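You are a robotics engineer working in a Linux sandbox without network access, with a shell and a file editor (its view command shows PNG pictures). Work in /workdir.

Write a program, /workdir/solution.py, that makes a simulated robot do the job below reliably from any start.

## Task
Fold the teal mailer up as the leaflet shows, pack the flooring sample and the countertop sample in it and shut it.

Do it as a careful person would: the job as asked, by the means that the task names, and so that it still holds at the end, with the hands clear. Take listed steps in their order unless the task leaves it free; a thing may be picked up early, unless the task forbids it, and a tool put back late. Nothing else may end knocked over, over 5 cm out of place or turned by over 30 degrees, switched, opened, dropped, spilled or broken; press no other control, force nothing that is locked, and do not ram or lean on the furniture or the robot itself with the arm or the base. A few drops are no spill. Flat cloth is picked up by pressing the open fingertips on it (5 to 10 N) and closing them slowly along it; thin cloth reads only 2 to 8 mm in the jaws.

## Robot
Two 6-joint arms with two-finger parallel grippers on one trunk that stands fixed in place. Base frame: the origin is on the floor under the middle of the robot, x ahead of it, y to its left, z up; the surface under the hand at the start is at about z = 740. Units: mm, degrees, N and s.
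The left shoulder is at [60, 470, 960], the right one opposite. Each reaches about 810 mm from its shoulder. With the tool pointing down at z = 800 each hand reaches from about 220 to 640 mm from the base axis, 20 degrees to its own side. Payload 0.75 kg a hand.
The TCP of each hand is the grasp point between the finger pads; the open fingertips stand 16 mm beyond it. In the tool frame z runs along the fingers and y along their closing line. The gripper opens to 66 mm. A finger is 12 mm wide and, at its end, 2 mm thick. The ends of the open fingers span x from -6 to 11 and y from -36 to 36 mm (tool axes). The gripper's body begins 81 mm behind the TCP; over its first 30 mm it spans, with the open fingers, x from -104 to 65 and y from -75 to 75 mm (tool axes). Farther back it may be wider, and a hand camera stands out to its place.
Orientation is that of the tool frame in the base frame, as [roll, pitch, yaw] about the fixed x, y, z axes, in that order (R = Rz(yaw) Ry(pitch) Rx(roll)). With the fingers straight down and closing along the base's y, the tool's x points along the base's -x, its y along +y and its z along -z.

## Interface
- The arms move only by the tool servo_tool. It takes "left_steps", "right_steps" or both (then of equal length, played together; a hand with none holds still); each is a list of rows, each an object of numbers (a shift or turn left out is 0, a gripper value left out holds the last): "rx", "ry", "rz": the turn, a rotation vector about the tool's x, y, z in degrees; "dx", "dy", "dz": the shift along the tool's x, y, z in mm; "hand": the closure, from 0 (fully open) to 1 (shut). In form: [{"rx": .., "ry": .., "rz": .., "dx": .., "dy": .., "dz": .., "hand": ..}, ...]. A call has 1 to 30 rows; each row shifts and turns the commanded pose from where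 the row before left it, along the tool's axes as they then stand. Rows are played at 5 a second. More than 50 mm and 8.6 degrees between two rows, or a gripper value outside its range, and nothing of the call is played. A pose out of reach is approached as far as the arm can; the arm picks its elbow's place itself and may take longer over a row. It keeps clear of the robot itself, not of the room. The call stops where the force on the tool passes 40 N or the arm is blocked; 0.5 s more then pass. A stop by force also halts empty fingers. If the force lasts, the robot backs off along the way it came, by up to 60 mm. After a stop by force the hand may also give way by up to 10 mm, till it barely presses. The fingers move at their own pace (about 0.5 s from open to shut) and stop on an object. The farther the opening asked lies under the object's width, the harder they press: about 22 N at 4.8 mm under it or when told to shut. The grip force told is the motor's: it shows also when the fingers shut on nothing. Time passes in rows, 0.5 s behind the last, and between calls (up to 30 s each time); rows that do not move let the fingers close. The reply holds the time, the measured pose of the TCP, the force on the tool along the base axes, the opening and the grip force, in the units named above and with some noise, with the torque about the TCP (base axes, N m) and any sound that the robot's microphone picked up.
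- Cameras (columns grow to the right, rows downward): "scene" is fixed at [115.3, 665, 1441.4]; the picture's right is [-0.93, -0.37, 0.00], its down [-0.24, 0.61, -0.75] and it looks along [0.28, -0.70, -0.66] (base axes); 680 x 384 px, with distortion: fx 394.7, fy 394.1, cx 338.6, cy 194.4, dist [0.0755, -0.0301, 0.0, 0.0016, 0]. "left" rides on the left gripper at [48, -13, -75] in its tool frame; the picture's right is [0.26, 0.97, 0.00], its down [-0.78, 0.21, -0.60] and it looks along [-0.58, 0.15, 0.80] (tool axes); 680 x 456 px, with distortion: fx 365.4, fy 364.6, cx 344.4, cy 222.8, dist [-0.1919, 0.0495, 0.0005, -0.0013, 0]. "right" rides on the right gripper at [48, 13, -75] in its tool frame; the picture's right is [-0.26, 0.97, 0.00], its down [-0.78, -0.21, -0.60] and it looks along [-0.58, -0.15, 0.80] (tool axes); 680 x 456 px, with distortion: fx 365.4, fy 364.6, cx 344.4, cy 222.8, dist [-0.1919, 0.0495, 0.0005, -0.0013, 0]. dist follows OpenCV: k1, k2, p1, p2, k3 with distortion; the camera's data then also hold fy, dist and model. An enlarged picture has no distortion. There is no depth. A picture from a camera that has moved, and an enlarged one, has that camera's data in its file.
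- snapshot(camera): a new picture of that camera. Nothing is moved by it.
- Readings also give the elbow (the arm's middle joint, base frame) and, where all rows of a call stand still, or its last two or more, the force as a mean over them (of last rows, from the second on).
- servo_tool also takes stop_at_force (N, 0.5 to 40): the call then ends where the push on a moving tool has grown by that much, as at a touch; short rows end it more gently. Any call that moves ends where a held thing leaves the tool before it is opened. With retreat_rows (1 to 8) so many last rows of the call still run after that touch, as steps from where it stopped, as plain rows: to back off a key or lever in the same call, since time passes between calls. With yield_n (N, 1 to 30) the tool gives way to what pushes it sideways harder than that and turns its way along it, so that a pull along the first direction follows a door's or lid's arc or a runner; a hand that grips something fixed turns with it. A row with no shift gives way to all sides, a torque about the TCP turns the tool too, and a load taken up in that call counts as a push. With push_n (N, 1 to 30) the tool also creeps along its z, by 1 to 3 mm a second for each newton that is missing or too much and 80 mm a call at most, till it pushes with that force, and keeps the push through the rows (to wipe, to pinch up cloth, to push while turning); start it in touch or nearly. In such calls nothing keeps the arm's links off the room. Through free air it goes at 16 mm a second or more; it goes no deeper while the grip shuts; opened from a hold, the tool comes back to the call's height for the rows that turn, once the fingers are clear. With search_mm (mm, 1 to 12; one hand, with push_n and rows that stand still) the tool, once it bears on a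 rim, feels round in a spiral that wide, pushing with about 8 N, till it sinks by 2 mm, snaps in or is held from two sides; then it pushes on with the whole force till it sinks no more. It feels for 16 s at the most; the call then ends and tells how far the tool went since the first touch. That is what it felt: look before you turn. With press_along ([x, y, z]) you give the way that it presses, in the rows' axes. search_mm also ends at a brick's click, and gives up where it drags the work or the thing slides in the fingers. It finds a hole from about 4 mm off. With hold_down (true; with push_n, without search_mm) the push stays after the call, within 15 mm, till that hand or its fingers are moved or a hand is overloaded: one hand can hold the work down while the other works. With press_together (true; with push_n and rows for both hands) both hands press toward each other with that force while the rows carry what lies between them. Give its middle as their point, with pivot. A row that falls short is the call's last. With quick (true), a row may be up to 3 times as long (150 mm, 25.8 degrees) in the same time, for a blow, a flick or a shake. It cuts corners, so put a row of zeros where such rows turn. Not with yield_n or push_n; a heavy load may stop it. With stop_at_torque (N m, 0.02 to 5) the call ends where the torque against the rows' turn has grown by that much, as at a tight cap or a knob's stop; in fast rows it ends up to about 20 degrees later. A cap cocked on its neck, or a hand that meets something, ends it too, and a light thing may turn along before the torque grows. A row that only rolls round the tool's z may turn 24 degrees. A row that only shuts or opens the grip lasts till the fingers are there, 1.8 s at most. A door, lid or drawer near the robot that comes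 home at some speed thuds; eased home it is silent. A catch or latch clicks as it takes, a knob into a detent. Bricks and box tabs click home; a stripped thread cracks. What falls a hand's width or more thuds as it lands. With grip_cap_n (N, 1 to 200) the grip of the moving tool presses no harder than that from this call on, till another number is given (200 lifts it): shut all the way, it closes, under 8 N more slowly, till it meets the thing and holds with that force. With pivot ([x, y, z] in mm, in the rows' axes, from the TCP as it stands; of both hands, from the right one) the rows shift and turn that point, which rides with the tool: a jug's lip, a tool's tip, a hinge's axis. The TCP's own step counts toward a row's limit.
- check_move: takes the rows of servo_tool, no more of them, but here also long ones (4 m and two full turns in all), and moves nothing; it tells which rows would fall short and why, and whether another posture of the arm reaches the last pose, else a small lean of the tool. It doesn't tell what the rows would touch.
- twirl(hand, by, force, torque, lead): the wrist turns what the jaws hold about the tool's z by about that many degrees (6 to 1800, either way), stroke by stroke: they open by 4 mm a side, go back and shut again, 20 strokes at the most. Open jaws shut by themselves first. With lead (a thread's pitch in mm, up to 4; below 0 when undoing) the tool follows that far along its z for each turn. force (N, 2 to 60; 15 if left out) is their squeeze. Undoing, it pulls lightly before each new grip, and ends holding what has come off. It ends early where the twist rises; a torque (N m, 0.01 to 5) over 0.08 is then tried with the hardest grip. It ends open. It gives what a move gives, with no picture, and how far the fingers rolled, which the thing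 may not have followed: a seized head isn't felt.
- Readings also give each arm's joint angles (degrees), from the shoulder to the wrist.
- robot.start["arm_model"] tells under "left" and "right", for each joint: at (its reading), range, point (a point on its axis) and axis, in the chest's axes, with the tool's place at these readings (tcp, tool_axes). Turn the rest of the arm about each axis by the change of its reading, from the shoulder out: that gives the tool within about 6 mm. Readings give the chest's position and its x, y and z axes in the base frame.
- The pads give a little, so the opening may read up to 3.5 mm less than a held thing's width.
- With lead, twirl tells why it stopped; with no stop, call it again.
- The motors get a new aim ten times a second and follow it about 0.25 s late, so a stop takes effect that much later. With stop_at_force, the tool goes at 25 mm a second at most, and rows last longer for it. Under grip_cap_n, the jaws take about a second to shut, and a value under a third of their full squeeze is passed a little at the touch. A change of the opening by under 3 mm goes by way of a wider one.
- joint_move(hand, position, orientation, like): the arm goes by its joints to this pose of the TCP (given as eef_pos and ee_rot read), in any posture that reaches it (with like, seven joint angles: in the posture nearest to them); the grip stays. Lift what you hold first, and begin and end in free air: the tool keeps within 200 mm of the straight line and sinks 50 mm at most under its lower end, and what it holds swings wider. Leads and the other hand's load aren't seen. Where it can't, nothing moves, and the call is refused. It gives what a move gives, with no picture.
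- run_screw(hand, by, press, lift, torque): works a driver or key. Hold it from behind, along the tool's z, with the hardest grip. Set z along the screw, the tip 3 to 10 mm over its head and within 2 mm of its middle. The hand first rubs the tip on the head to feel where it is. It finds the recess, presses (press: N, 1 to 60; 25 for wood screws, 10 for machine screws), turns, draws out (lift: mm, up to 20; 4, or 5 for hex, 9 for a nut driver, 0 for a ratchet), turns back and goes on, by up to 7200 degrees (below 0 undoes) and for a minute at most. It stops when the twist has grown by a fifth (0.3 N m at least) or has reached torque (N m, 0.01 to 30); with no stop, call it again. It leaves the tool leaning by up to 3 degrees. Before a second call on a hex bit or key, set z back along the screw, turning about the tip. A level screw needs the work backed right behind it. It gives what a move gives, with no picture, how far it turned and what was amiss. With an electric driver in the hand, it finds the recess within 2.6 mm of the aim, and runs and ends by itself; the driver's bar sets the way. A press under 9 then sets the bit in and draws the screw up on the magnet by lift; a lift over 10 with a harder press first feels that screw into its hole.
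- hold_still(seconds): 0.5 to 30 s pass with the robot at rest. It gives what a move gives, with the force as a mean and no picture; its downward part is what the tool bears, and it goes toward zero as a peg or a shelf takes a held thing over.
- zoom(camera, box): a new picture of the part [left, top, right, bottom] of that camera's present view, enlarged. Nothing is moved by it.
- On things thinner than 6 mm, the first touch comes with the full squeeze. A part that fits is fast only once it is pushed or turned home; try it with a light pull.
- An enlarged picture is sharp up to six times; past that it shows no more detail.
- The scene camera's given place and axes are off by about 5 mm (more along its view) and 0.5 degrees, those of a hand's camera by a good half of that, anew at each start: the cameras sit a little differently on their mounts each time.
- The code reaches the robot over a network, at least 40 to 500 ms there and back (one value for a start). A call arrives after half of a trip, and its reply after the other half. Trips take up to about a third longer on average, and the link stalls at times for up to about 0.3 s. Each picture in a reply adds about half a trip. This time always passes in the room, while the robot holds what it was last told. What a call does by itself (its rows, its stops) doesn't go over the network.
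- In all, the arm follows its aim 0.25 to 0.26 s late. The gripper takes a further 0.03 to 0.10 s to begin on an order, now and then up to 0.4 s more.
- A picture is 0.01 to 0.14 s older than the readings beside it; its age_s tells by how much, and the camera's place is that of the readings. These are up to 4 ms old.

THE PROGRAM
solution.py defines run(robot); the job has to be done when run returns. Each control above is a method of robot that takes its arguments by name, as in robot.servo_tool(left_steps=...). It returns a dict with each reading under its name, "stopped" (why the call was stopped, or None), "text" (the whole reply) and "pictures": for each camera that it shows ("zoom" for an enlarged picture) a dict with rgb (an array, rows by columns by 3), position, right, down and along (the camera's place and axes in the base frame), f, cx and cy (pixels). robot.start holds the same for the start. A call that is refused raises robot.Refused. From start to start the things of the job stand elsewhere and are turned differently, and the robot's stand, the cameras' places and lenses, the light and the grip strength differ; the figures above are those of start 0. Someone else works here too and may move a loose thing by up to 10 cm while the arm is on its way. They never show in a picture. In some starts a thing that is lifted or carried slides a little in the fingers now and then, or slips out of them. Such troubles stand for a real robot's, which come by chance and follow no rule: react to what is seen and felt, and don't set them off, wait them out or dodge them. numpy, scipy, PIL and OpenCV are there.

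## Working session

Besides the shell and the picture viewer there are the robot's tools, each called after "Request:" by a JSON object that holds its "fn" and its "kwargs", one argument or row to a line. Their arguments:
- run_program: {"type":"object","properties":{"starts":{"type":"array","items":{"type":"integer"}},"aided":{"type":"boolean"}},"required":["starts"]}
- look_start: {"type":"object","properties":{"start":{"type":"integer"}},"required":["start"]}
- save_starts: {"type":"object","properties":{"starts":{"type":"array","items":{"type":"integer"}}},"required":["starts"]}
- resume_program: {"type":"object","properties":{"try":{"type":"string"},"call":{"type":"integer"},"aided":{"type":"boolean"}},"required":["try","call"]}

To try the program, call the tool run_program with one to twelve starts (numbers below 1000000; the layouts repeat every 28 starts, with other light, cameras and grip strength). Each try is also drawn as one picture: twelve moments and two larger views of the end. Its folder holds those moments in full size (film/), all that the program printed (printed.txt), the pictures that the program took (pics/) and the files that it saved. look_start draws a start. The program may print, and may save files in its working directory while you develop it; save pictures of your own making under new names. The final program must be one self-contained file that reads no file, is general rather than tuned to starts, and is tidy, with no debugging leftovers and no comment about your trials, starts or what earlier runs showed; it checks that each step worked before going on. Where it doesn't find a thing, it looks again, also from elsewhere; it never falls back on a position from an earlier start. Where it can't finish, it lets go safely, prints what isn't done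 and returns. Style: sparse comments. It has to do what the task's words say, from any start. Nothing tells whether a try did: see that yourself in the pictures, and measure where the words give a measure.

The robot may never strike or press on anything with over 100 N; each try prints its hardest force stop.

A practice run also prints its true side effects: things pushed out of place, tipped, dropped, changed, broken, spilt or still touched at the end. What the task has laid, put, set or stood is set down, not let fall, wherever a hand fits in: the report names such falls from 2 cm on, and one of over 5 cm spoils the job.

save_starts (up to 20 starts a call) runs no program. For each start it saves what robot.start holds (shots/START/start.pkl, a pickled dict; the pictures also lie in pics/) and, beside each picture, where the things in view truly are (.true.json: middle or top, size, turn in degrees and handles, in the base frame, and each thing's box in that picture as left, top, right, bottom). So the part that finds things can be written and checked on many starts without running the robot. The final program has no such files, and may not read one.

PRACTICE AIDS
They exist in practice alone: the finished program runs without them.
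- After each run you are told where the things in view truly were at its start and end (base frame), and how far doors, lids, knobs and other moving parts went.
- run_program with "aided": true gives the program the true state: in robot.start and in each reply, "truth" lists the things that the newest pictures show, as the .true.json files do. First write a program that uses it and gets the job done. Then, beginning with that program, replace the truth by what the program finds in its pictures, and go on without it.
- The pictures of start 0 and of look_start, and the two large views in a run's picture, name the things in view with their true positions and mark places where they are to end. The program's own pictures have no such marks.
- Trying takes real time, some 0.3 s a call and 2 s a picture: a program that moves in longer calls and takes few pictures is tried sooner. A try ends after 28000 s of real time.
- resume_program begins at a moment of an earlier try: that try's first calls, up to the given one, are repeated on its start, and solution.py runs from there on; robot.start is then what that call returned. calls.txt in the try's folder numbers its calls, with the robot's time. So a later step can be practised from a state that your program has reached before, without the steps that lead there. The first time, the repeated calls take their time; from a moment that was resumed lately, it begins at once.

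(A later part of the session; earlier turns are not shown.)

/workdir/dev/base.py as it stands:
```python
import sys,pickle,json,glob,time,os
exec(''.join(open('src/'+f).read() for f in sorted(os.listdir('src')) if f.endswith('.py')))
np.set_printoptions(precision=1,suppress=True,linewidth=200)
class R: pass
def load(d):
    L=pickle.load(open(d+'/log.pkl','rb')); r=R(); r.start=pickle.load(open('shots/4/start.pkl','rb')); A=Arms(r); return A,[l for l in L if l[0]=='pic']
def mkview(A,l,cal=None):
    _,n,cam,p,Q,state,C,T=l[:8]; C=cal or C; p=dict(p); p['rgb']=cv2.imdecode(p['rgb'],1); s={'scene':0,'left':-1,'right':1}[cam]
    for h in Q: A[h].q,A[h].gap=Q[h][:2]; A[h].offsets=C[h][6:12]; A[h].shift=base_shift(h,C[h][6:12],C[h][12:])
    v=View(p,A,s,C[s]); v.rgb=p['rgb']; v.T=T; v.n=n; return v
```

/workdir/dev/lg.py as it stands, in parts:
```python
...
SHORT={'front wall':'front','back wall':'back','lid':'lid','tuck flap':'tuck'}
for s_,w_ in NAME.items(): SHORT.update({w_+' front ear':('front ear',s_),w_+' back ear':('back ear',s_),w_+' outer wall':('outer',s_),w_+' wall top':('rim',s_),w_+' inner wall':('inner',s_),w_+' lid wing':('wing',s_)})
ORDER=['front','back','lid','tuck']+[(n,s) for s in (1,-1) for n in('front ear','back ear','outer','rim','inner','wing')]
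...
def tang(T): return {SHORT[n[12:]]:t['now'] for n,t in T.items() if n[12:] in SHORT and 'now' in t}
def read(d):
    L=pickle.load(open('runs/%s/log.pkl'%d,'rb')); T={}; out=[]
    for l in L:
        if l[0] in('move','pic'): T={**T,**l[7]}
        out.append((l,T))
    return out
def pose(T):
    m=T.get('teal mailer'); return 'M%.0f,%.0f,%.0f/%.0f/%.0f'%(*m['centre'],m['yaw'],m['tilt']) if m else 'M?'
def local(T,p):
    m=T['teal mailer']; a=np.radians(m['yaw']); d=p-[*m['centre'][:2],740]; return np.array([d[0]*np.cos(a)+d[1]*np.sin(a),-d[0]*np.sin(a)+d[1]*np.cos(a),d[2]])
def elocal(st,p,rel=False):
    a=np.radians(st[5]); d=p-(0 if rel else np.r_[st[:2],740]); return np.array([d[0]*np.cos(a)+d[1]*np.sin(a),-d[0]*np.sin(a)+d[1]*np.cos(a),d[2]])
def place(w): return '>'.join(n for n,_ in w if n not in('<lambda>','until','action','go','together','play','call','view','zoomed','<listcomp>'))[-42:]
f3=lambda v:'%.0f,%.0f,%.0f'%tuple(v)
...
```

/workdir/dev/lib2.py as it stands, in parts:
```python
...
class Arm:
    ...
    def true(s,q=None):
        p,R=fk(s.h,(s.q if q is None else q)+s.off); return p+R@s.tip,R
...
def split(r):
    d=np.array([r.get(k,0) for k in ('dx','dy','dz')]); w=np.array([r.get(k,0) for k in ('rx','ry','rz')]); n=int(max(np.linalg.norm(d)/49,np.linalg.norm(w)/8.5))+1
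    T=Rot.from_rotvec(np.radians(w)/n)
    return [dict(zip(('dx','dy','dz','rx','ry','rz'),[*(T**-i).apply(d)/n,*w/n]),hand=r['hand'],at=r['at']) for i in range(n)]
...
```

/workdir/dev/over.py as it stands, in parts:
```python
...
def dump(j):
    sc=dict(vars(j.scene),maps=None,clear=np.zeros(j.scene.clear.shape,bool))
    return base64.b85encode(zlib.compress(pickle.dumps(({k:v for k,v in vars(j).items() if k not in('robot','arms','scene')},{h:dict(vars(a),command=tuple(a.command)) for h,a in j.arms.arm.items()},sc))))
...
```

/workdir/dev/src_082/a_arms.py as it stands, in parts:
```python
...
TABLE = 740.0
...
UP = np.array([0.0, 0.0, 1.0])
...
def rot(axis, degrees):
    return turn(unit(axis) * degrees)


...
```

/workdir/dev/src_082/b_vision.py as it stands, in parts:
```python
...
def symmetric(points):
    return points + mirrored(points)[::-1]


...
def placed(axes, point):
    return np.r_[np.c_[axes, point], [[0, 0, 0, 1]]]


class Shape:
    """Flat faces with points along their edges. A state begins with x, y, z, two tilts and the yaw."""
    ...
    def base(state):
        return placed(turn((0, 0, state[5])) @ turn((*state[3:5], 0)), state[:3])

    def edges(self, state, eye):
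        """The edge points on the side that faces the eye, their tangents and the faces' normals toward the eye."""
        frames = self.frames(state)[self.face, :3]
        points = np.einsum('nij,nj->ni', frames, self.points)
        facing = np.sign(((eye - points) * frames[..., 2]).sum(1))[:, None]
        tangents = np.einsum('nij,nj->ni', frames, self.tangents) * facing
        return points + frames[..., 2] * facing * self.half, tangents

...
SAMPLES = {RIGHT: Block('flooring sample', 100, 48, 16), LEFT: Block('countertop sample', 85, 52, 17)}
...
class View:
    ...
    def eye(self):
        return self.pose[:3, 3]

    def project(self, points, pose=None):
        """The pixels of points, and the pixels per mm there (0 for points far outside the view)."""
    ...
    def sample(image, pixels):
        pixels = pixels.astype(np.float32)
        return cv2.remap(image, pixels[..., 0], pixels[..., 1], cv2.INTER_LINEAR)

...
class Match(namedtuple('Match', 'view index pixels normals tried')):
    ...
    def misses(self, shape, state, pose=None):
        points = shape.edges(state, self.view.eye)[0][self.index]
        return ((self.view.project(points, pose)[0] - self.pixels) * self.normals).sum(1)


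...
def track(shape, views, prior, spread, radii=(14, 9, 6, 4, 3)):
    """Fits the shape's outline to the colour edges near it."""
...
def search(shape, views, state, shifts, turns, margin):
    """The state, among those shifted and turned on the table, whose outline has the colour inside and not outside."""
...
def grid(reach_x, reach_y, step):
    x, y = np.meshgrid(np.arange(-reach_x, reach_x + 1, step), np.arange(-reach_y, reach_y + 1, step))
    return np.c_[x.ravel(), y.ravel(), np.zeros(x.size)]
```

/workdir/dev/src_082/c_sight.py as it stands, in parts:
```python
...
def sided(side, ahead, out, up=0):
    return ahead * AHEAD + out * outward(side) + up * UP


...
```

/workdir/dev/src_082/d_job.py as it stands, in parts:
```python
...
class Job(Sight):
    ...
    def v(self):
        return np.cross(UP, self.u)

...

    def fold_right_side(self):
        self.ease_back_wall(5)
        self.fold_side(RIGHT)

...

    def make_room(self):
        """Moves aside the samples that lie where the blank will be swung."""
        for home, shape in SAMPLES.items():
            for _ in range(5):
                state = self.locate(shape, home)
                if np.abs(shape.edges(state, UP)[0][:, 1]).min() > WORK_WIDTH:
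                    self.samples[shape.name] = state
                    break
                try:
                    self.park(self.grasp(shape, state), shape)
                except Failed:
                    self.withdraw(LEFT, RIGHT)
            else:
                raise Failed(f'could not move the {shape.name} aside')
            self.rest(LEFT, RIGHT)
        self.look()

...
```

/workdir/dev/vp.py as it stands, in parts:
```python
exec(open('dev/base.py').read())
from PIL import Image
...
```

```bash
cd /workdir && python3 dev/lg.py 082_start46 m 585 640 | cut -c1-170 | head -40; python3 - <<'E'
import sys; sys.argv=['x']
exec(open('dev/lg.py').read().split("if __name__")[0])
for l,T in read('082_start46'):
    if l[0]=='move' and 585<l[1]<625: s=T['flooring sample']; print(l[1],s['centre'],s['yaw'],s.get('tilt'),'flooring sample' in l[7],end=' | ')
E
```

```text
== 082_start46
585 t1109 M340,-5,741/-88/0  -> [13 packing the samples]
586 pack>grasp R(332,63,106 e-2,3,-2 F2,-8,-1 g66.0) M340,-5,741/-88/0 f=88 b=85 l=-32 t=-1 Rfe=90 Rbe=90 Ro=90 Rr=92 Ri=87 Lfe=90 Lbe=90 Lo=90 Lr=92 Li=87  
588 pack>grasp R(370,77,34 e1,-0,1 F-1,2,3 g66.0) M340,-5,741/-88/0   
589 pack>grasp>settle R(369,78,32 e-0,0,-1 F1,-7,3 g66.0) M340,-5,741/-88/0   
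590 pack>grasp>settle R(370,78,34 e1,1,1 F2,-3,-5 g66.0) M340,-5,741/-88/0   
592 pack>grasp R(369,77,7 e-1,-0,-1 F-1,2,3 g66.0) M340,-5,741/-88/0   
593 pack>grasp>grip R(369,77,5 e-0,-1,-3 F-2,1,7 g46.8) M340,-5,741/-88/0   
594 pack>lay_in R(369,76,31 e-0,-1,-2 F0,-3,-6 g46.8) M340,-5,741/-88/0   
595 pack>lay_in R(199,-8,32 e-1,2,-1 F6,-6,3 g46.8) M340,-5,741/-88/0   
599 pack>lay_in R(71,2,80 e71,-1,-13 F-10,7,-3 g0.0) M340,-9,741/-88/0  stopped in row 12 (right hand): the held thing left the tool; the commanded pose is now the measur
600 pack>lay_in>sync M340,-11,741/-87/0   
601 pack>lay_in>sync M340,-11,741/-87/0   
602 pack>lay_in R(0,3,92 e0,-0,-1 F12,-7,-0 g0.0) M340,-11,741/-87/0   
603 lay_in>set_down>settle R(0,3,93 e0,0,-0 F-12,7,-3 g0.0) M340,-11,741/-87/0   
   603 !! the flooring sample is not in the fingers pack>lay_in>set_down>settle
604 pack>withdraw>release R(1,2,146 e1,-1,3 F2,-1,-4 g25.1) M340,-11,741/-87/0   
605 pack>withdraw>lift R(2,3,143 e2,-0,0 F-7,4,2 g25.1) M340,-11,741/-87/0   
606 pack>withdraw>rest R(262,-29,169 e1,0,-1 F-5,5,0 g65.8) L(-259,-10,171 e-0,-0,1 F3,3,-1 g65.4) M340,-11,741/-87/0   
610 pack>filling R(23,-1,132 e23,-4,82 F10,-6,-0 g6.1) M340,-11,741/-87/0   
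611 pack>filling R(-1,1,49 e-1,-2,-1 F-2,2,4 g0.0) M340,-11,741/-87/0   
612 pack>filling>land R(-1,1,46 e-1,-2,-2 F-2,2,3 g0.0) M340,-11,741/-87/0   
613 pack>filling>land R(-1,1,43 e-1,-2,-2 F-3,2,3 g0.0) M340,-11,741/-87/0   
614 pack>filling>land R(0,0,38 e0,-3,-4 F2,-1,4 g0.0) M340,-11,741/-87/0   
615 pack>filling>land R(-0,1,37 e-0,-2,-3 F-0,0,3 g0.0) M340,-11,741/-87/0   
616 pack>filling>land R(-0,1,35 e-0,-2,-3 F-3,2,2 g0.0) M340,-11,741/-87/0   
617 pack>filling>land R(0,0,31 e0,-3,-4 F1,-1,2 g0.0) M340,-11,741/-87/0   
618 pack>filling>land R(0,-0,30 e0,-3,-3 F-0,1,3 g0.0) M340,-11,741/-87/0   
619 pack>filling>land R(1,-1,25 e1,-4,-5 F4,-2,2 g0.0) M340,-11,741/-87/0   
620 pack>filling>land R(1,-1,22 e1,-4,-5 F3,-2,1 g0.0) M340,-11,741/-87/0   
621 pack>filling>land R(0,-0,21 e0,-3,-4 F-1,1,3 g0.0) M340,-11,741/-87/0   
622 pack>filling>land R(-1,-0,20 e-1,-3,-2 F-3,1,3 g0.0) M340,-11,741/-87/0   
623 pack>filling>land R(1,-1,16 e2,-1,-4 F-3,2,3 g0.0) M340,-11,741/-87/0   
624 pack>filling>land R(1,-2,14 e2,-2,-4 F-2,2,2 g0.0) M340,-11,741/-87/0   
625 pack>filling>land R(1,-2,12 e1,-2,-4 F-3,1,2 g0.0) M340,-11,741/-87/0   
626 pack>filling>land R(2,-3,7 e3,-3,-6 F1,-0,3 g0.0) M340,-11,741/-87/0   
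627 pack>filling>land R(2,-3,4 e3,-3,-6 F2,-1,3 g0.0) M340,-11,741/-87/0   
628 pack>filling>land R(2,-3,3 e3,-3,-5 F1,-1,6 g0.0) M340,-11,741/-87/0   
629 pack>filling>land R(2,-3,3 e2,-3,-3 F4,-3,11 g0.0) M340,-11,741/-87/0   
630 pack>filling>land R(2,-3,3 e-0,0,0 F-5,2,15 g0.0) M340,-11,741/-87/0   
586 [427.0, -374.0, 748.0] 117.0 0 True | 588 [427.0, -374.0, 748.0] 117.0 0 True | 589 [427.0, -374.0, 748.0] 117.0 0 True | 590 [427.0, -374.0, 748.0] 117.0 0 True | 592 [427.0, -374.0, 748.0] 117.0 0 True | 593 [426.0, -374.0, 748.0] 117.0 0 True | 594 [426.0, -375.0, 773.0] 117.0 0 True | 595 [337.0, -207.0, 770.0] 92.0 0 True | 599 [346.0, -88.0, 811.0] 92.0 43 True | 600 [346.0, -79.0, 790.0] 93.0 60 True | 601 [346.0, -79.0, 790.0] 93.0 60 True | 602 [346.0, -79.0, 790.0] 93.0 60 True | 603 [346.0, -79.0, 790.0] 93.0 60 True | 604 [346.0, -79.0, 790.0] 93.0 60 True | 605 [346.0, -79.0, 790.0] 93.0 60 True | 606 [346.0, -79.0, 790.0] 93.0 60 True | 610 [346.0, -79.0, 790.0] 93.0 60 True | 611 [346.0, -79.0, 790.0] 93.0 60 True | 612 [346.0, -79.0, 790.0] 93.0 60 True | 613 [346.0, -79.0, 790.0] 93.0 60 True | 614 [346.0, -79.0, 790.0] 93.0 60 True | 615 [346.0, -79.0, 790.0] 93.0 60 True | 616 [346.0, -79.0, 790.0] 93.0 60 True | 617 [346.0, -79.0, 790.0] 93.0 60 True | 618 [346.0, -79.0, 790.0] 93.0 60 True | 619 [346.0, -79.0, 790.0] 93.0 60 True | 620 [346.0, -79.0, 790.0] 93.0 60 True | 621 [346.0, -79.0, 790.0] 93.0 60 True | 622 [346.0, -79.0, 790.0] 93.0 60 True | 623 [346.0, -79.0, 790.0] 93.0 60 True | 624 [346.0, -79.0, 790.0] 93.0 60 True | 
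```

```bash
cd /workdir
ls shots | tr '\n' ' '; python3 - <<'E'
import json,glob,numpy as np
S={}
for s in range(28):
    for f in glob.glob('shots/%d/**/*.true.json'%s,recursive=True):
        d=json.load(open(f)); d=d if isinstance(d,list) else d.get('things',d)
        for t in d:
            if 'sample' in t['name'] and 'mailer' not in t['name'].lower(): S[t['name'][:5],s]=t['centre'][:2]+[t['yaw']]+[t.get('size')]
for n in sorted({k[0] for k in S}): print(n,' '.join('%d:%.0f,%.0f'%(k[1],*v[:2]) for k,v in sorted(S.items()) if k[0]==n)); print({str(v[3]) for k,v in S.items() if k[0]==n})
E
python3 - <<'E'
import sys; sys.argv=['x']
exec(open('dev/lg.py').read().split("if __name__")[0])
for d in sorted(glob.glob('runs/08[12]*')):
    d=d[5:]; o=[]; prev=None
    for l,T in read(d):
        if l[0]=='move':
            p=place(l[8]); A=tang(T)
            if p.endswith('roll_side>wait'):
                s=1 if 'right' in str(l[8]) else -1; a=l[5][s]; e=local(T,a[0])-local(T,a[0]*0+np.r_[l[6][:2],740])
                o.append('%s r%.0f i%.0f (%s) true u%.0f'%('LR'[s>0],A['rim',s],A['inner',s],f3(elocal(l[6],a[0])),local(T,a[0])[0]))
            if l[10] and 'roll' in p: o.append(l[10].replace('click','c'))
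            if l[9] and 'held' in l[9] and ('pack' in str(l[8]) or 'make_room' in str(l[8])): o.append('SLIP@'+p[-14:])
    print(d[-7:],*o[:7])
E
```

```text
0 1 10 11 12 13 14 15 16 17 18 19 2 20 21 22 23 24 25 26 27 3 4 5 6 7 8 9 count 0:401,323 1:317,360 2:379,246 3:243,302 4:332,350 5:266,419 6:512,276 7:334,384 8:347,301 9:482,334 10:348,295 11:436,327 12:360,273 13:363,391 14:383,283 15:362,267 16:309,287 17:367,248 18:293,401 19:351,316 20:374,225 21:503,323 22:365,251 23:441,322 24:493,309 25:229,374 26:499,331 27:434,256
{'[85.0, 52.0, 17.0]'}
floor 0:344,-343 1:421,-326 2:419,-410 3:430,-350 4:428,-337 5:258,-291 6:481,-273 7:365,-328 8:379,-298 9:397,-308 10:309,-405 11:353,-331 12:402,-410 13:360,-343 14:413,-332 15:410,-291 16:427,-345 17:280,-412 18:427,-374 19:454,-344 20:510,-439 21:488,-333 22:377,-360 23:336,-321 24:510,-342 25:361,-307 26:400,-388 27:281,-379
{'[100.0, 48.0, 16.0]'}
_start0 R r87 i58 (77,-10,33) true u78 c, c L r93 i48 (-78,-8,35) true u-78 c, c
_start1 R r98 i58 (78,-10,31) true u74 c, c L r94 i50 (-77,-8,33) true u-87 c, c
start10 R r98 i44 (76,-8,35) true u78 c, c L r94 i50 (-78,-8,34) true u-77 c, c
start13 R r98 i52 (79,-11,31) true u81 c, c L r92 i54 (-78,-12,30) true u-82 c, c
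start17 R r98 i50 (76,-9,33) true u77 c, c L r94 i49 (-77,-8,34) true u-79 c, c
_start2 R r98 i50 (77,-8,31) true u80 c, c L r93 i54 (-78,-10,31) true u-80 c, c
start20 R r98 i43 (75,-7,34) true u79 c, c L r92 i49 (-77,-7,36) true u-77 c, c
start25 R r98 i51 (77,-10,32) true u74 c, c L r94 i51 (-78,-11,31) true u-84 c, c
_start4 R r98 i49 (76,-10,31) true u77 c, c L r94 i50 (-78,-9,32) true u-80 c, c
_start7 R r98 i55 (77,-8,30) true u85 c, c L r90 i54 (-78,-10,33) true u-76 c, c
start31
start33
start34 R r98 i48 (77,-9,32) true u82 c, c L r94 i50 (-77,-6,34) true u-74 c, c
start36 R r98 i56 (79,-9,32) true u84 c, c L r94 i53 (-78,-11,31) true u-78 c, c
start37
start39 R r98 i50 (76,-9,30) true u80 c, c L r94 i50 (-77,-10,32) true u-79 c, c
start40
start42 R r98 i47 (77,-10,33) true u81 c, c L r94 i51 (-77,-11,31) true u-78 c, c
start43 R r98 i51 (76,-9,30) true u80 c, c L r94 i52 (-78,-11,31) true u-79 c, c
start44 R r98 i50 (75,-10,31) true u82 c, c L r95 i50 (-77,-7,32) true u-75 c, c
start46 R r98 i60 (79,-9,27) true u79 c, c L r94 i49 (-78,-8,32) true u-85 c, c SLIP@pack>lay_in
start47 R r70 i80 (80,-11,32) true u75 R r53 i100 (81,-10,28) true u75 R r48 i98 (78,-9,32) true u71 R r48 i99 (76,-10,32) true u71 R r50 i99 (76,-9,30) true u72
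```

```bash
cd /workdir && python3 - <<'E'
import sys; sys.argv=['x']
exec(open('dev/lg.py').read().split("if __name__")[0])
for d in sorted(glob.glob('runs/08[12]*')):
    d=d[5:]; o=[]; H=[]
    for l,T in read(d):
        if l[0]=='move' and 'fold_right_side' in str(l[8]):
            p=place(l[8]); A=tang(T); H.append((p,A,l,T))
            if p.endswith('roll_side>wait'):
                k=[i for i,h in enumerate(H) if h[0].endswith('lift_side>wait')][0]; s=1
                for p,A,l,T in (H[0],H[k],H[-3],H[-1]): m=T['teal mailer']; o.append('o%.0f r%.0f i%.0f'%(A['outer',s],A['rim',s],A['inner',s]))
                m0=H[k][3]['teal mailer']; p,A,l,T=H[-3]
                print(d[-7:],' | '.join(o),'f%.0f b%.0f'%(A['front'],A['back']),'fe%.0f be%.0f'%(A['front ear',1],A['back ear',1]),'moved',np.round(np.subtract(m['centre'][:2],m0['centre'][:2])),m['yaw']-m0['yaw'],f3(elocal(l[6],l[5][1][0]))); break
E
python3 dev/lg.py 082_start47 m 331 400 | grep -v -e skim -e land| cut -c1-150
```

```text
_start0 o0 r0 i16 | o76 r8 i28 | o91 r12 i32 | o88 r87 i58 f88 b87 fe101 be102 moved [-3.  1.] -2.0 95,-8,66
_start1 o0 r0 i12 | o79 r7 i21 | o91 r12 i24 | o89 r98 i58 f88 b88 fe102 be103 moved [-4.  5.] -4.0 94,-8,68
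start10 o0 r1 i16 | o75 r9 i30 | o91 r11 i32 | o89 r98 i44 f87 b88 fe101 be102 moved [-3.  1.] -1.0 95,-8,67
start13 o0 r-0 i11 | o80 r7 i20 | o91 r16 i25 | o89 r98 i52 f89 b89 fe102 be102 moved [-3.  3.] -2.0 93,-8,68
start17 o0 r0 i11 | o80 r7 i20 | o91 r18 i25 | o89 r98 i50 f88 b88 fe102 be102 moved [-4.  5.] -3.0 95,-8,66
_start2 o0 r-0 i10 | o84 r6 i19 | o91 r23 i21 | o90 r98 i50 f89 b88 fe103 be103 moved [-3.  4.] -3.0 96,-10,64
start20 o0 r0 i10 | o82 r6 i19 | o91 r17 i24 | o89 r98 i43 f88 b88 fe101 be102 moved [-3.  4.] -3.0 94,-8,67
start25 o0 r0 i11 | o81 r6 i19 | o91 r16 i24 | o89 r98 i51 f89 b89 fe102 be103 moved [-3.  2.] -2.0 93,-7,67
_start4 o0 r0 i10 | o82 r6 i19 | o91 r18 i22 | o89 r98 i49 f88 b88 fe102 be103 moved [-4.  3.] -3.0 94,-8,66
_start7 o0 r0 i11 | o81 r6 i20 | o91 r15 i22 | o89 r98 i55 f88 b88 fe102 be103 moved [-4.  5.] -3.0 94,-8,67
start34 o0 r0 i11 | o82 r6 i19 | o91 r18 i23 | o89 r98 i48 f87 b88 fe102 be102 moved [-4.  2.] -2.0 94,-8,68
start36 o0 r0 i10 | o81 r7 i19 | o91 r16 i23 | o89 r98 i56 f87 b89 fe102 be103 moved [-4.  5.] -4.0 93,-8,68
start39 o0 r0 i12 | o82 r6 i20 | o91 r19 i22 | o89 r98 i50 f87 b88 fe102 be104 moved [-4.  4.] -3.0 93,-9,68
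start42 o0 r-0 i10 | o81 r7 i19 | o91 r19 i23 | o89 r98 i47 f88 b88 fe102 be102 moved [-3.  3.] -2.0 94,-8,67
start43 o0 r-0 i11 | o83 r7 i20 | o91 r21 i21 | o89 r98 i51 f88 b89 fe104 be104 moved [-4.  4.] -3.0 93,-8,67
start44 o0 r0 i10 | o84 r6 i18 | o91 r19 i21 | o90 r98 i50 f88 b89 fe103 be103 moved [-4.  3.] -3.0 94,-8,66
start46 o0 r-0 i11 | o80 r6 i19 | o91 r17 i20 | o89 r98 i60 f89 b87 fe108 be106 moved [-4.  5.] -4.0 91,-8,67
start47 o0 r0 i17 | o73 r9 i33 | o91 r12 i34 | o88 r70 i80 f89 b88 fe101 be102 moved [-4.  2.] -2.0 93,-8,67
== 082_start47
331 t577 M320,-11,742/-90/0  -> [7 prying the right side flap]
332 pry_side>pry R(238,-1,68 e3,-1,-2 F-2,1,3 g65.5) M320,-11,742/-90/0 f=89 Rfe=101 Rbe=102 Lfe=101 Lbe=92  
336 pry_side>pry R(238,-0,4 e3,-0,-1 F-0,1,4 g65.5) M320,-11,742/-90/0   
340 pry_side>pry R(173,-0,2 e1,0,-1 F3,-4,15 g65.8) M320,-11,742/-90/0   
341 pry_side>pry R(240,-1,1 e2,-0,-1 F-5,4,-2 g65.5) M319,-11,742/-90/0   
356 pry_side>pry R(160,-1,2 e0,0,-0 F3,-2,19 g64.6) M319,-8,742/-91/0   
357 pry_side>pry R(160,-1,2 e3,0,-1 F8,-4,28 g64.0) M319,-8,742/-91/0   
358 pry_side>pry R(160,-1,3 e-0,0,0 F7,-4,22 g63.9) M319,-8,742/-91/0 Rr=1 Ri=11  
359 pry_side>pry R(159,-1,3 e-1,0,1 F8,-3,26 g62.8) M319,-8,742/-91/0 Rr=2 Ri=31  
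360 pry_side>pry R(162,-0,79 e2,0,-3 F-6,5,-2 g66.0) M319,-8,742/-91/0 Rr=0 Ri=11  
361 pry_side>pry>grip R(162,-0,79 e2,0,-3 F-7,6,-2 g66.0) M319,-8,742/-91/0   
362 pry_side>rest R(260,1,167 e2,-2,-3 F-7,5,-1 g66.0) M319,-8,742/-91/0   
366 pry_side>pry R(237,-1,67 e2,-1,-3 F-2,2,4 g66.0) M319,-8,742/-91/0   
370 pry_side>pry R(240,-1,3 e5,-1,-2 F-2,3,3 g66.0) M319,-8,742/-91/0   
374 pry_side>pry R(176,-1,2 e1,0,-0 F4,-4,15 g66.0) M319,-8,742/-91/0 Rr=-4 Ri=5  
375 pry_side>pry R(242,-2,0 e2,-1,-2 F-6,5,-3 g65.8) M318,-8,742/-91/0 Rr=-1 Ri=9  
391 pry_side>pry R(160,-2,2 e0,-1,-0 F2,-2,21 g64.7) M319,-5,742/-91/0   
392 pry_side>pry R(160,-1,2 e2,-0,-0 F10,-4,26 g63.2) M319,-5,742/-91/0 Rr=-0  
393 pry_side>pry R(160,-1,2 e0,0,0 F7,-3,22 g63.0) M319,-5,742/-91/0 Ri=21  
394 pry_side>pry R(159,-1,2 e-1,0,0 F9,-3,23 g62.0) M319,-5,742/-91/0 Rr=2 Ri=40  
395 pry_side>pry R(163,-1,79 e3,0,-3 F-7,6,-3 g66.1) M319,-5,742/-91/0 Rr=0 Ri=17  
396 pry_side>pry>grip R(163,-1,79 e3,-0,-3 F-7,6,-3 g66.1) M319,-5,742/-91/0   
397 pry_side>rest R(266,4,167 e4,-2,-3 F-6,6,-2 g66.1) M319,-5,742/-91/0   
400 t674 M319,-5,742/-91/0  -> [8 prying the left side flap]
```

```bash
cd /workdir && cat > dev/k1.py <<'E'
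"""collects views of the samples with truth"""
exec(open('dev/base.py').read())
out=[]
for d in sorted(glob.glob('runs/08[12]*')):
    L=pickle.load(open(d+'/log.pkl','rb')); g=None; T={}
    for l in L:
        if l[0] in('move','pic'): T={**T,**l[7]}
        if l[0]=='fit' and g is None and 'teal mailer' in T: m=T['teal mailer']; g=l[2][[0,1,5]]-[*m['centre'][:2],m['yaw']]; c=np.array(m['centre'][:2])
        if l[0]=='pic' and any(n in('find_sample','grasp') for n,_ in l[8]): out.append((d[-7:],l,dict(T),g,c))
pickle.dump(out,open('dev/SV.pkl','wb')); print(len(out))
E
python3 dev/k1.py
cat > dev/k2.py <<'E'
exec(open('dev/base.py').read())
A,_=load('runs/082_start31'); SV=pickle.load(open('dev/SV.pkl','rb'))
class Box(Block):
    def __init__(s,b):
        s.name,s.length,s.width,s.height=b.name,b.length,b.width,b.height
        Shape.__init__(s,[symmetric([(s.length/2,-s.width/2),(s.length/2,s.width/2)])]*2,0)
    def frames(s,st): return np.array([s.base(st)@placed(np.eye(3),z*UP) for z in (s.height,0)])
def true(T,sh,g,c):
    t=T[sh.name]; p=c+rot(UP,g[2])[:2,:2]@(np.array(t['centre'][:2])-c)+g[:2]; return np.r_[p,TABLE,0,0,t['yaw']+g[2]]
V=[]
for d,l,T,g,c in SV:
    if l[2]=='scene': continue
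    v=mkview(A,l)
    for sh in SAMPLES.values():
        if sh.name not in T or T[sh.name].get('tilt') or T[sh.name]['centre'][2]>752: continue
        st=true(T,sh,g,c); pix=v.project(sh.edges(st,v.eye)[0])[0]; f=(v.sample(v.clear,pix[None])>.99).mean()
        if f>.6: V.append((d,l[1],v,sh,st,f))
print(len(V)); rng=np.random.default_rng(0)
def maps(v,kind):
    r,g,b=cv2.GaussianBlur(v.rgb.astype(np.float32),(0,0),.8).transpose(2,0,1)
    k,o=kind[1:]; return np.clip(k*np.log((np.maximum(r,g)+o)/(b+o)),-9,9)
old={id(v):v.maps['warm'] for _,_,v,*_ in V}
for box,kind in [(0,None),(0,('l',4,20)),(1,('l',4,20)),(0,('l',8,80)),(1,('l',8,80)),(0,('l',16,250)),(1,('l',16,250))]:
    E=[];S=[]; rng=np.random.default_rng(0)
    for d,n,v,sh,st,f in V:
        v.maps['warm']=old[id(v)] if kind is None else maps(v,kind); s=Box(sh) if box else sh
        fit=track(s,[v],st+np.r_[rng.normal(0,3,2),0,0,0,rng.normal(0,3)],np.array([10,10,1,0,0,12]),(12,9,6,4,3)); E.append((fit.state-st)[[0,1,5]]); S.append(fit.share)
    E=np.abs(E); print(box,kind,'err',np.percentile(E,[50,90,100],axis=0).ravel(),'share',100*np.percentile(S,[0,2,5,10,25,50]),[V[i][:2] for i in np.argsort(S)[:3]])
E
python3 dev/k2.py
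```

```text
Traceback (most recent call last):
  File "/workdir/dev/k1.py", line 9, in <module>
    if l[0]=='pic' and any(n in('find_sample','grasp') for n,_ in l[8]): out.append((d[-7:],l,dict(T),g,c))
                                                                                                        ^
NameError: name 'c' is not defined. Did you mean: 'cs'?
Traceback (most recent call last):
  File "/workdir/dev/k2.py", line 2, in <module>
    A,_=load('runs/082_start31'); SV=pickle.load(open('dev/SV.pkl','rb'))
                                                 ~~~~^^^^^^^^^^^^^^^^^^^
FileNotFoundError: [Errno 2] No such file or directory: 'dev/SV.pkl'
```

```bash
cd /workdir && sed -i "s/if l\[0\]=='fit' and g is None and 'teal mailer' in T: m=T\['teal mailer'\]; g=l\[2\]/if l[0]=='pic' and l[1]>53 and g is None and 'teal mailer' in T: m=T['teal mailer']; g=l[5]/" dev/k1.py && python3 dev/k1.py && python3 dev/k2.py
```

```text
340
200
0 None err [1.3 1.3 0.4 3.3 2.6 0.9 5.  4.2 5.3] share [  0.   32.8  81.4  95.8 100.  100. ] [('start37', 68), ('start37', 73), ('start37', 60)]
0 ('l', 4, 20) err [1.3 1.3 0.4 3.4 2.5 0.9 5.2 4.5 5.7] share [ 66.7  82.9  87.5  94.8 100.  100. ] [('_start7', 574), ('start34', 71), ('start34', 58)]
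1 ('l', 4, 20) err [ 1.3  1.3  0.4  3.4  2.6  0.9  5.4  6.7 12.7] share [ 46.9  81.5  89.9  92.7  98.2 100. ] [('_start7', 574), ('start33', 55), ('start34', 58)]
0 ('l', 8, 80) err [1.3 1.3 0.4 3.3 2.5 0.8 5.  4.1 7.1] share [ 64.6  91.3  97.4 100.  100.  100. ] [('_start7', 574), ('start33', 64), ('start37', 70)]
1 ('l', 8, 80) err [ 1.4  1.3  0.4  3.5  2.6  0.8  5.2  5.  11.8] share [ 51.6  86.4  91.4  97.5 100.  100. ] [('_start7', 574), ('_start0', 667), ('_start4', 647)]
0 ('l', 16, 250) err [ 1.3  1.3  0.4  3.3  2.5  0.8  4.9  4.9 11.7] share [ 52.1  95.   99.9 100.  100.  100. ] [('_start7', 574), ('start33', 64), ('start37', 70)]
1 ('l', 16, 250) err [ 1.3  1.3  0.4  3.6  2.7  0.9  6.8  5.5 12.3] share [ 51.6  85.   86.7  96.1 100.  100. ] [('_start7', 574), ('start37', 91), ('_start0', 667)]
```

```bash
cd /workdir && cat > dev/k3.py <<'E'
exec(open('dev/k2.py').read().split('V=[]')[0])
def maps(v,k=8,o=80):
    r,g,b=cv2.GaussianBlur(v.rgb.astype(np.float32),(0,0),.8).transpose(2,0,1); v.maps['warm']=k*np.log((np.maximum(r,g)+o)/(b+o)); return v
def edges(sh,v,fit):
    m=fit.matches[0]; hit=m.index[np.abs(m.misses(sh,fit.state))<2.5]; e=(sh.tangents[:,:2]@[1,2]).round()
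    return [np.isin(np.nonzero(e==k)[0],hit).mean() for k in np.unique(e)]
for (d,l,T,g,c),(d2,l2,*_) in zip(SV,SV[1:]):
    if d!=d2 or l2[2]!='scene' or l2[1]!=l[1]+1 or l[2]=='scene': continue
    v,s=maps(mkview(A,l)),maps(mkview(A,l2)); hand=v.side; sh=SAMPLES[hand]
    if sh.name not in T: continue
    st=true(T,sh,g,c); o=''
    if abs(st[1])<150: continue
    guess=search(sh,[v,s],np.r_[sided(hand,390,270,TABLE),0,0,0],grid(192,232,8),range(0,180,15),6); e=np.linalg.norm((guess-st)[:2])
    fit=track(sh,[v],guess,np.array([10,10,1,0,0,12]),(12,9,6,4,3))
    f=[(w.sample(w.clear,w.project(sh.edges(st,w.eye)[0])[0][None])>.99).mean() for w in (v,s)]
    if e>12 or min(edges(sh,v,fit))<.9: print(d,l[1],sh.name[:5],'e%.0f'%e,guess[:2],'seen %.1f %.1f'%tuple(f),'share %.2f'%fit.share,np.array(edges(sh,v,fit)))
    else: print('.',end='')
E
time python3 dev/k3.py
```

```text
._start0 59 count e7 [398. 326.] seen 0.8 1.0 share 1.00 [0.  0.9 1.  1. ]
_start1 55 floor e2 [ 414. -318.] seen 0.8 0.8 share 1.00 [1.  0.8 0.9 0. ]
.start10 55 floor e3 [ 310. -406.] seen 0.9 0.9 share 1.00 [0.5 1.  0.9 1. ]
start10 59 count e6 [350. 294.] seen 0.8 1.0 share 1.00 [0.4 0.6 1.  1. ]
...start17 59 count e10 [350. 246.] seen 0.4 0.4 share 1.00 [0.  0.3 0.2 1. ]
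_start2 55 floor e1 [ 422. -406.] seen 1.0 1.0 share 0.93 [0.8 1.  0.8 1. ]
_start2 59 count e3 [374. 246.] seen 0.5 0.0 share 1.00 [1.  0.3 0.1 0.1]
.start20 55 floor e2 [ 510. -438.] seen 0.9 1.0 share 1.00 [0.2 1.  1.  1. ]
start20 59 count e261 [310. 478.] seen 0.1 0.0 share 0.62 [1.  0.4 0.4 0. ]
.start25 55 floor e6 [ 366. -302.] seen 0.8 0.0 share 1.00 [1.  1.  0.6 0.1]
start25 79 count e1 [230. 382.] seen 0.7 1.0 share 1.00 [1.  0.1 1.  0.4]
start25 84 count e1 [230. 382.] seen 0.0 1.0 share 1.00 [0.  0.  0.1 0. ]
start25 89 count e8 [238. 382.] seen 0.4 1.0 share 1.00 [0.8 0.  0.9 0. ]
start25 94 count e1 [230. 382.] seen 1.0 1.0 share 1.00 [0.8 1.  0.9 1. ]
_start4 55 floor e3 [ 430. -334.] seen 1.0 0.9 share 0.96 [1.  1.  0.9 0.9]
....start31 59 count e199 [198. 502.] seen 0.5 0.1 share 0.48 [0.5 0.2 0.6 0. ]
start31 64 count e199 [198. 502.] seen 0.0 0.1 share 0.14 [0.  0.  0.1 0. ]
start31 69 count e191 [198. 494.] seen 0.4 0.1 share 0.50 [0.  0.  0.6 0. ]
start31 74 count e7 [246. 302.] seen 0.8 0.1 share 1.00 [1.  0.9 1.  0.2]
.start31 85 floor e3 [ 430. -342.] seen 0.8 1.0 share 1.00 [0.2 0.6 1.  1. ]
start31 90 floor e13 [ 422. -350.] seen 0.0 0.6 share 0.00 [0. 0. 0. 0.]
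start31 95 floor e3 [ 430. -342.] seen 0.7 1.0 share 1.00 [0.  0.5 1.  1. ]
start33 55 floor e11 [ 262. -302.] seen 0.6 0.0 share 1.00 [0.  0.7 0.7 1. ]
start33 58 floor e167 [ 414. -350.] seen 0.2 0.0 share 0.49 [0.2 1.  0.  0. ]
start33 61 floor e11 [ 262. -302.] seen 0.5 0.0 share 1.00 [0.  0.6 0.6 1. ]
start33 64 floor e5 [ 262. -294.] seen 0.8 0.3 share 0.83 [0.6 0.3 1.  1. ]
.start33 75 count e4 [278. 414.] seen 0.7 1.0 share 0.84 [0.1 0.3 1.  1. ]
start33 80 count e7 [270. 414.] seen 1.0 1.0 share 1.00 [0.8 0.9 1.  1. ]
start33 85 count e4 [278. 414.] seen 0.5 1.0 share 1.00 [1.  0.9 0.  0. ]
start34 55 floor e4 [ 470. -278.] seen 0.4 0.0 share 0.95 [0.4 0.  0.9 0.1]
.start34 65 floor e154 [ 582. -390.] seen 0.0 0.0 share 0.45 [0.1 0.  0.8 0. ]
.start34 89 count e9 [510. 278.] seen 0.4 1.0 share 1.00 [0.  0.  0.6 0.8]
start36 55 floor e3 [ 374. -302.] seen 0.8 1.0 share 1.00 [1.  0.2 1.  0.9]
.start36 81 count e7 [350. 294.] seen 0.8 1.0 share 1.00 [0.2 1.  0.6 1. ]
start36 643 floor e7 [ 358. -238.] seen 0.4 1.0 share 1.00 [1.  0.3 0.2 0. ]
start36 648 floor e1 [ 358. -246.] seen 0.8 1.0 share 1.00 [0.1 0.9 1.  1. ]
start36 653 floor e7 [ 358. -238.] seen 0.4 1.0 share 1.00 [1.  0.4 0.2 0. ]
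.start37 55 floor e2 [ 398. -310.] seen 1.0 1.0 share 1.00 [1.  0.8 1.  1. ]
start37 60 floor e2 [ 398. -310.] seen 1.0 1.0 share 0.96 [1.  1.  0.9 1. ]
start37 65 floor e2 [ 398. -310.] seen 0.0 0.7 share 0.00 [0. 0. 0. 0.]
start37 70 floor e2 [ 398. -310.] seen 0.9 1.0 share 0.83 [0.8 1.  0.2 1. ]
start37 76 count e6 [486. 334.] seen 0.9 0.0 share 1.00 [0.6 0.8 1.  1. ]
start37 81 count e6 [486. 334.] seen 0.9 0.0 share 1.00 [1.  1.  0.9 0.5]
start37 86 count e86 [510. 254.] seen 0.0 0.0 share 0.00 [0. 0. 0. 0.]
start37 91 count e13 [470. 326.] seen 0.9 0.0 share 0.83 [1.  1.  0.4 0.8]
...start40 59 count e257 [222. 494.] seen 0.5 0.0 share 0.46 [0.1 0.4 0.3 1. ]
.start42 55 floor e4 [ 414. -334.] seen 1.0 0.2 share 1.00 [1.  1.  1.  0.9]
start42 59 count e4 [382. 286.] seen 0.6 1.0 share 1.00 [0.2 1.  0.1 1. ]
start43 55 floor e5 [ 406. -294.] seen 0.5 0.0 share 1.00 [0.9 0.  1.  0.1]
start43 79 count e5 [366. 270.] seen 0.6 1.0 share 1.00 [0.  0.3 0.7 1. ]
.start44 59 count e5 [310. 286.] seen 0.9 1.0 share 1.00 [0.9 1.  0.8 1. ]
start44 653 count e3 [230. 334.] seen 0.5 1.0 share 1.00 [0.  0.6 0.5 1. ]
start44 658 count e9 [230. 326.] seen 0.0 1.0 share 0.00 [0. 0. 0. 0.]
start44 663 count e5 [238. 334.] seen 0.4 1.0 share 1.00 [0.  0.4 0.3 1. ]
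start44 668 count e3 [230. 334.] seen 1.0 1.0 share 1.00 [1.  1.  1.  0.4]
...start46 663 count e4 [294. 406.] seen 0.9 1.0 share 1.00 [0.9 0.6 1.  1. ]
.start46 673 count e5 [286. 406.] seen 0.4 1.0 share 1.00 [0.1 1.  0.  0.2]
.start47 59 count e6 [358. 326.] seen 0.9 1.0 share 1.00 [0.6 1.  0.9 1. ]
real	2m10.703s
user	1m43.139s
sys	0m36.043s
```

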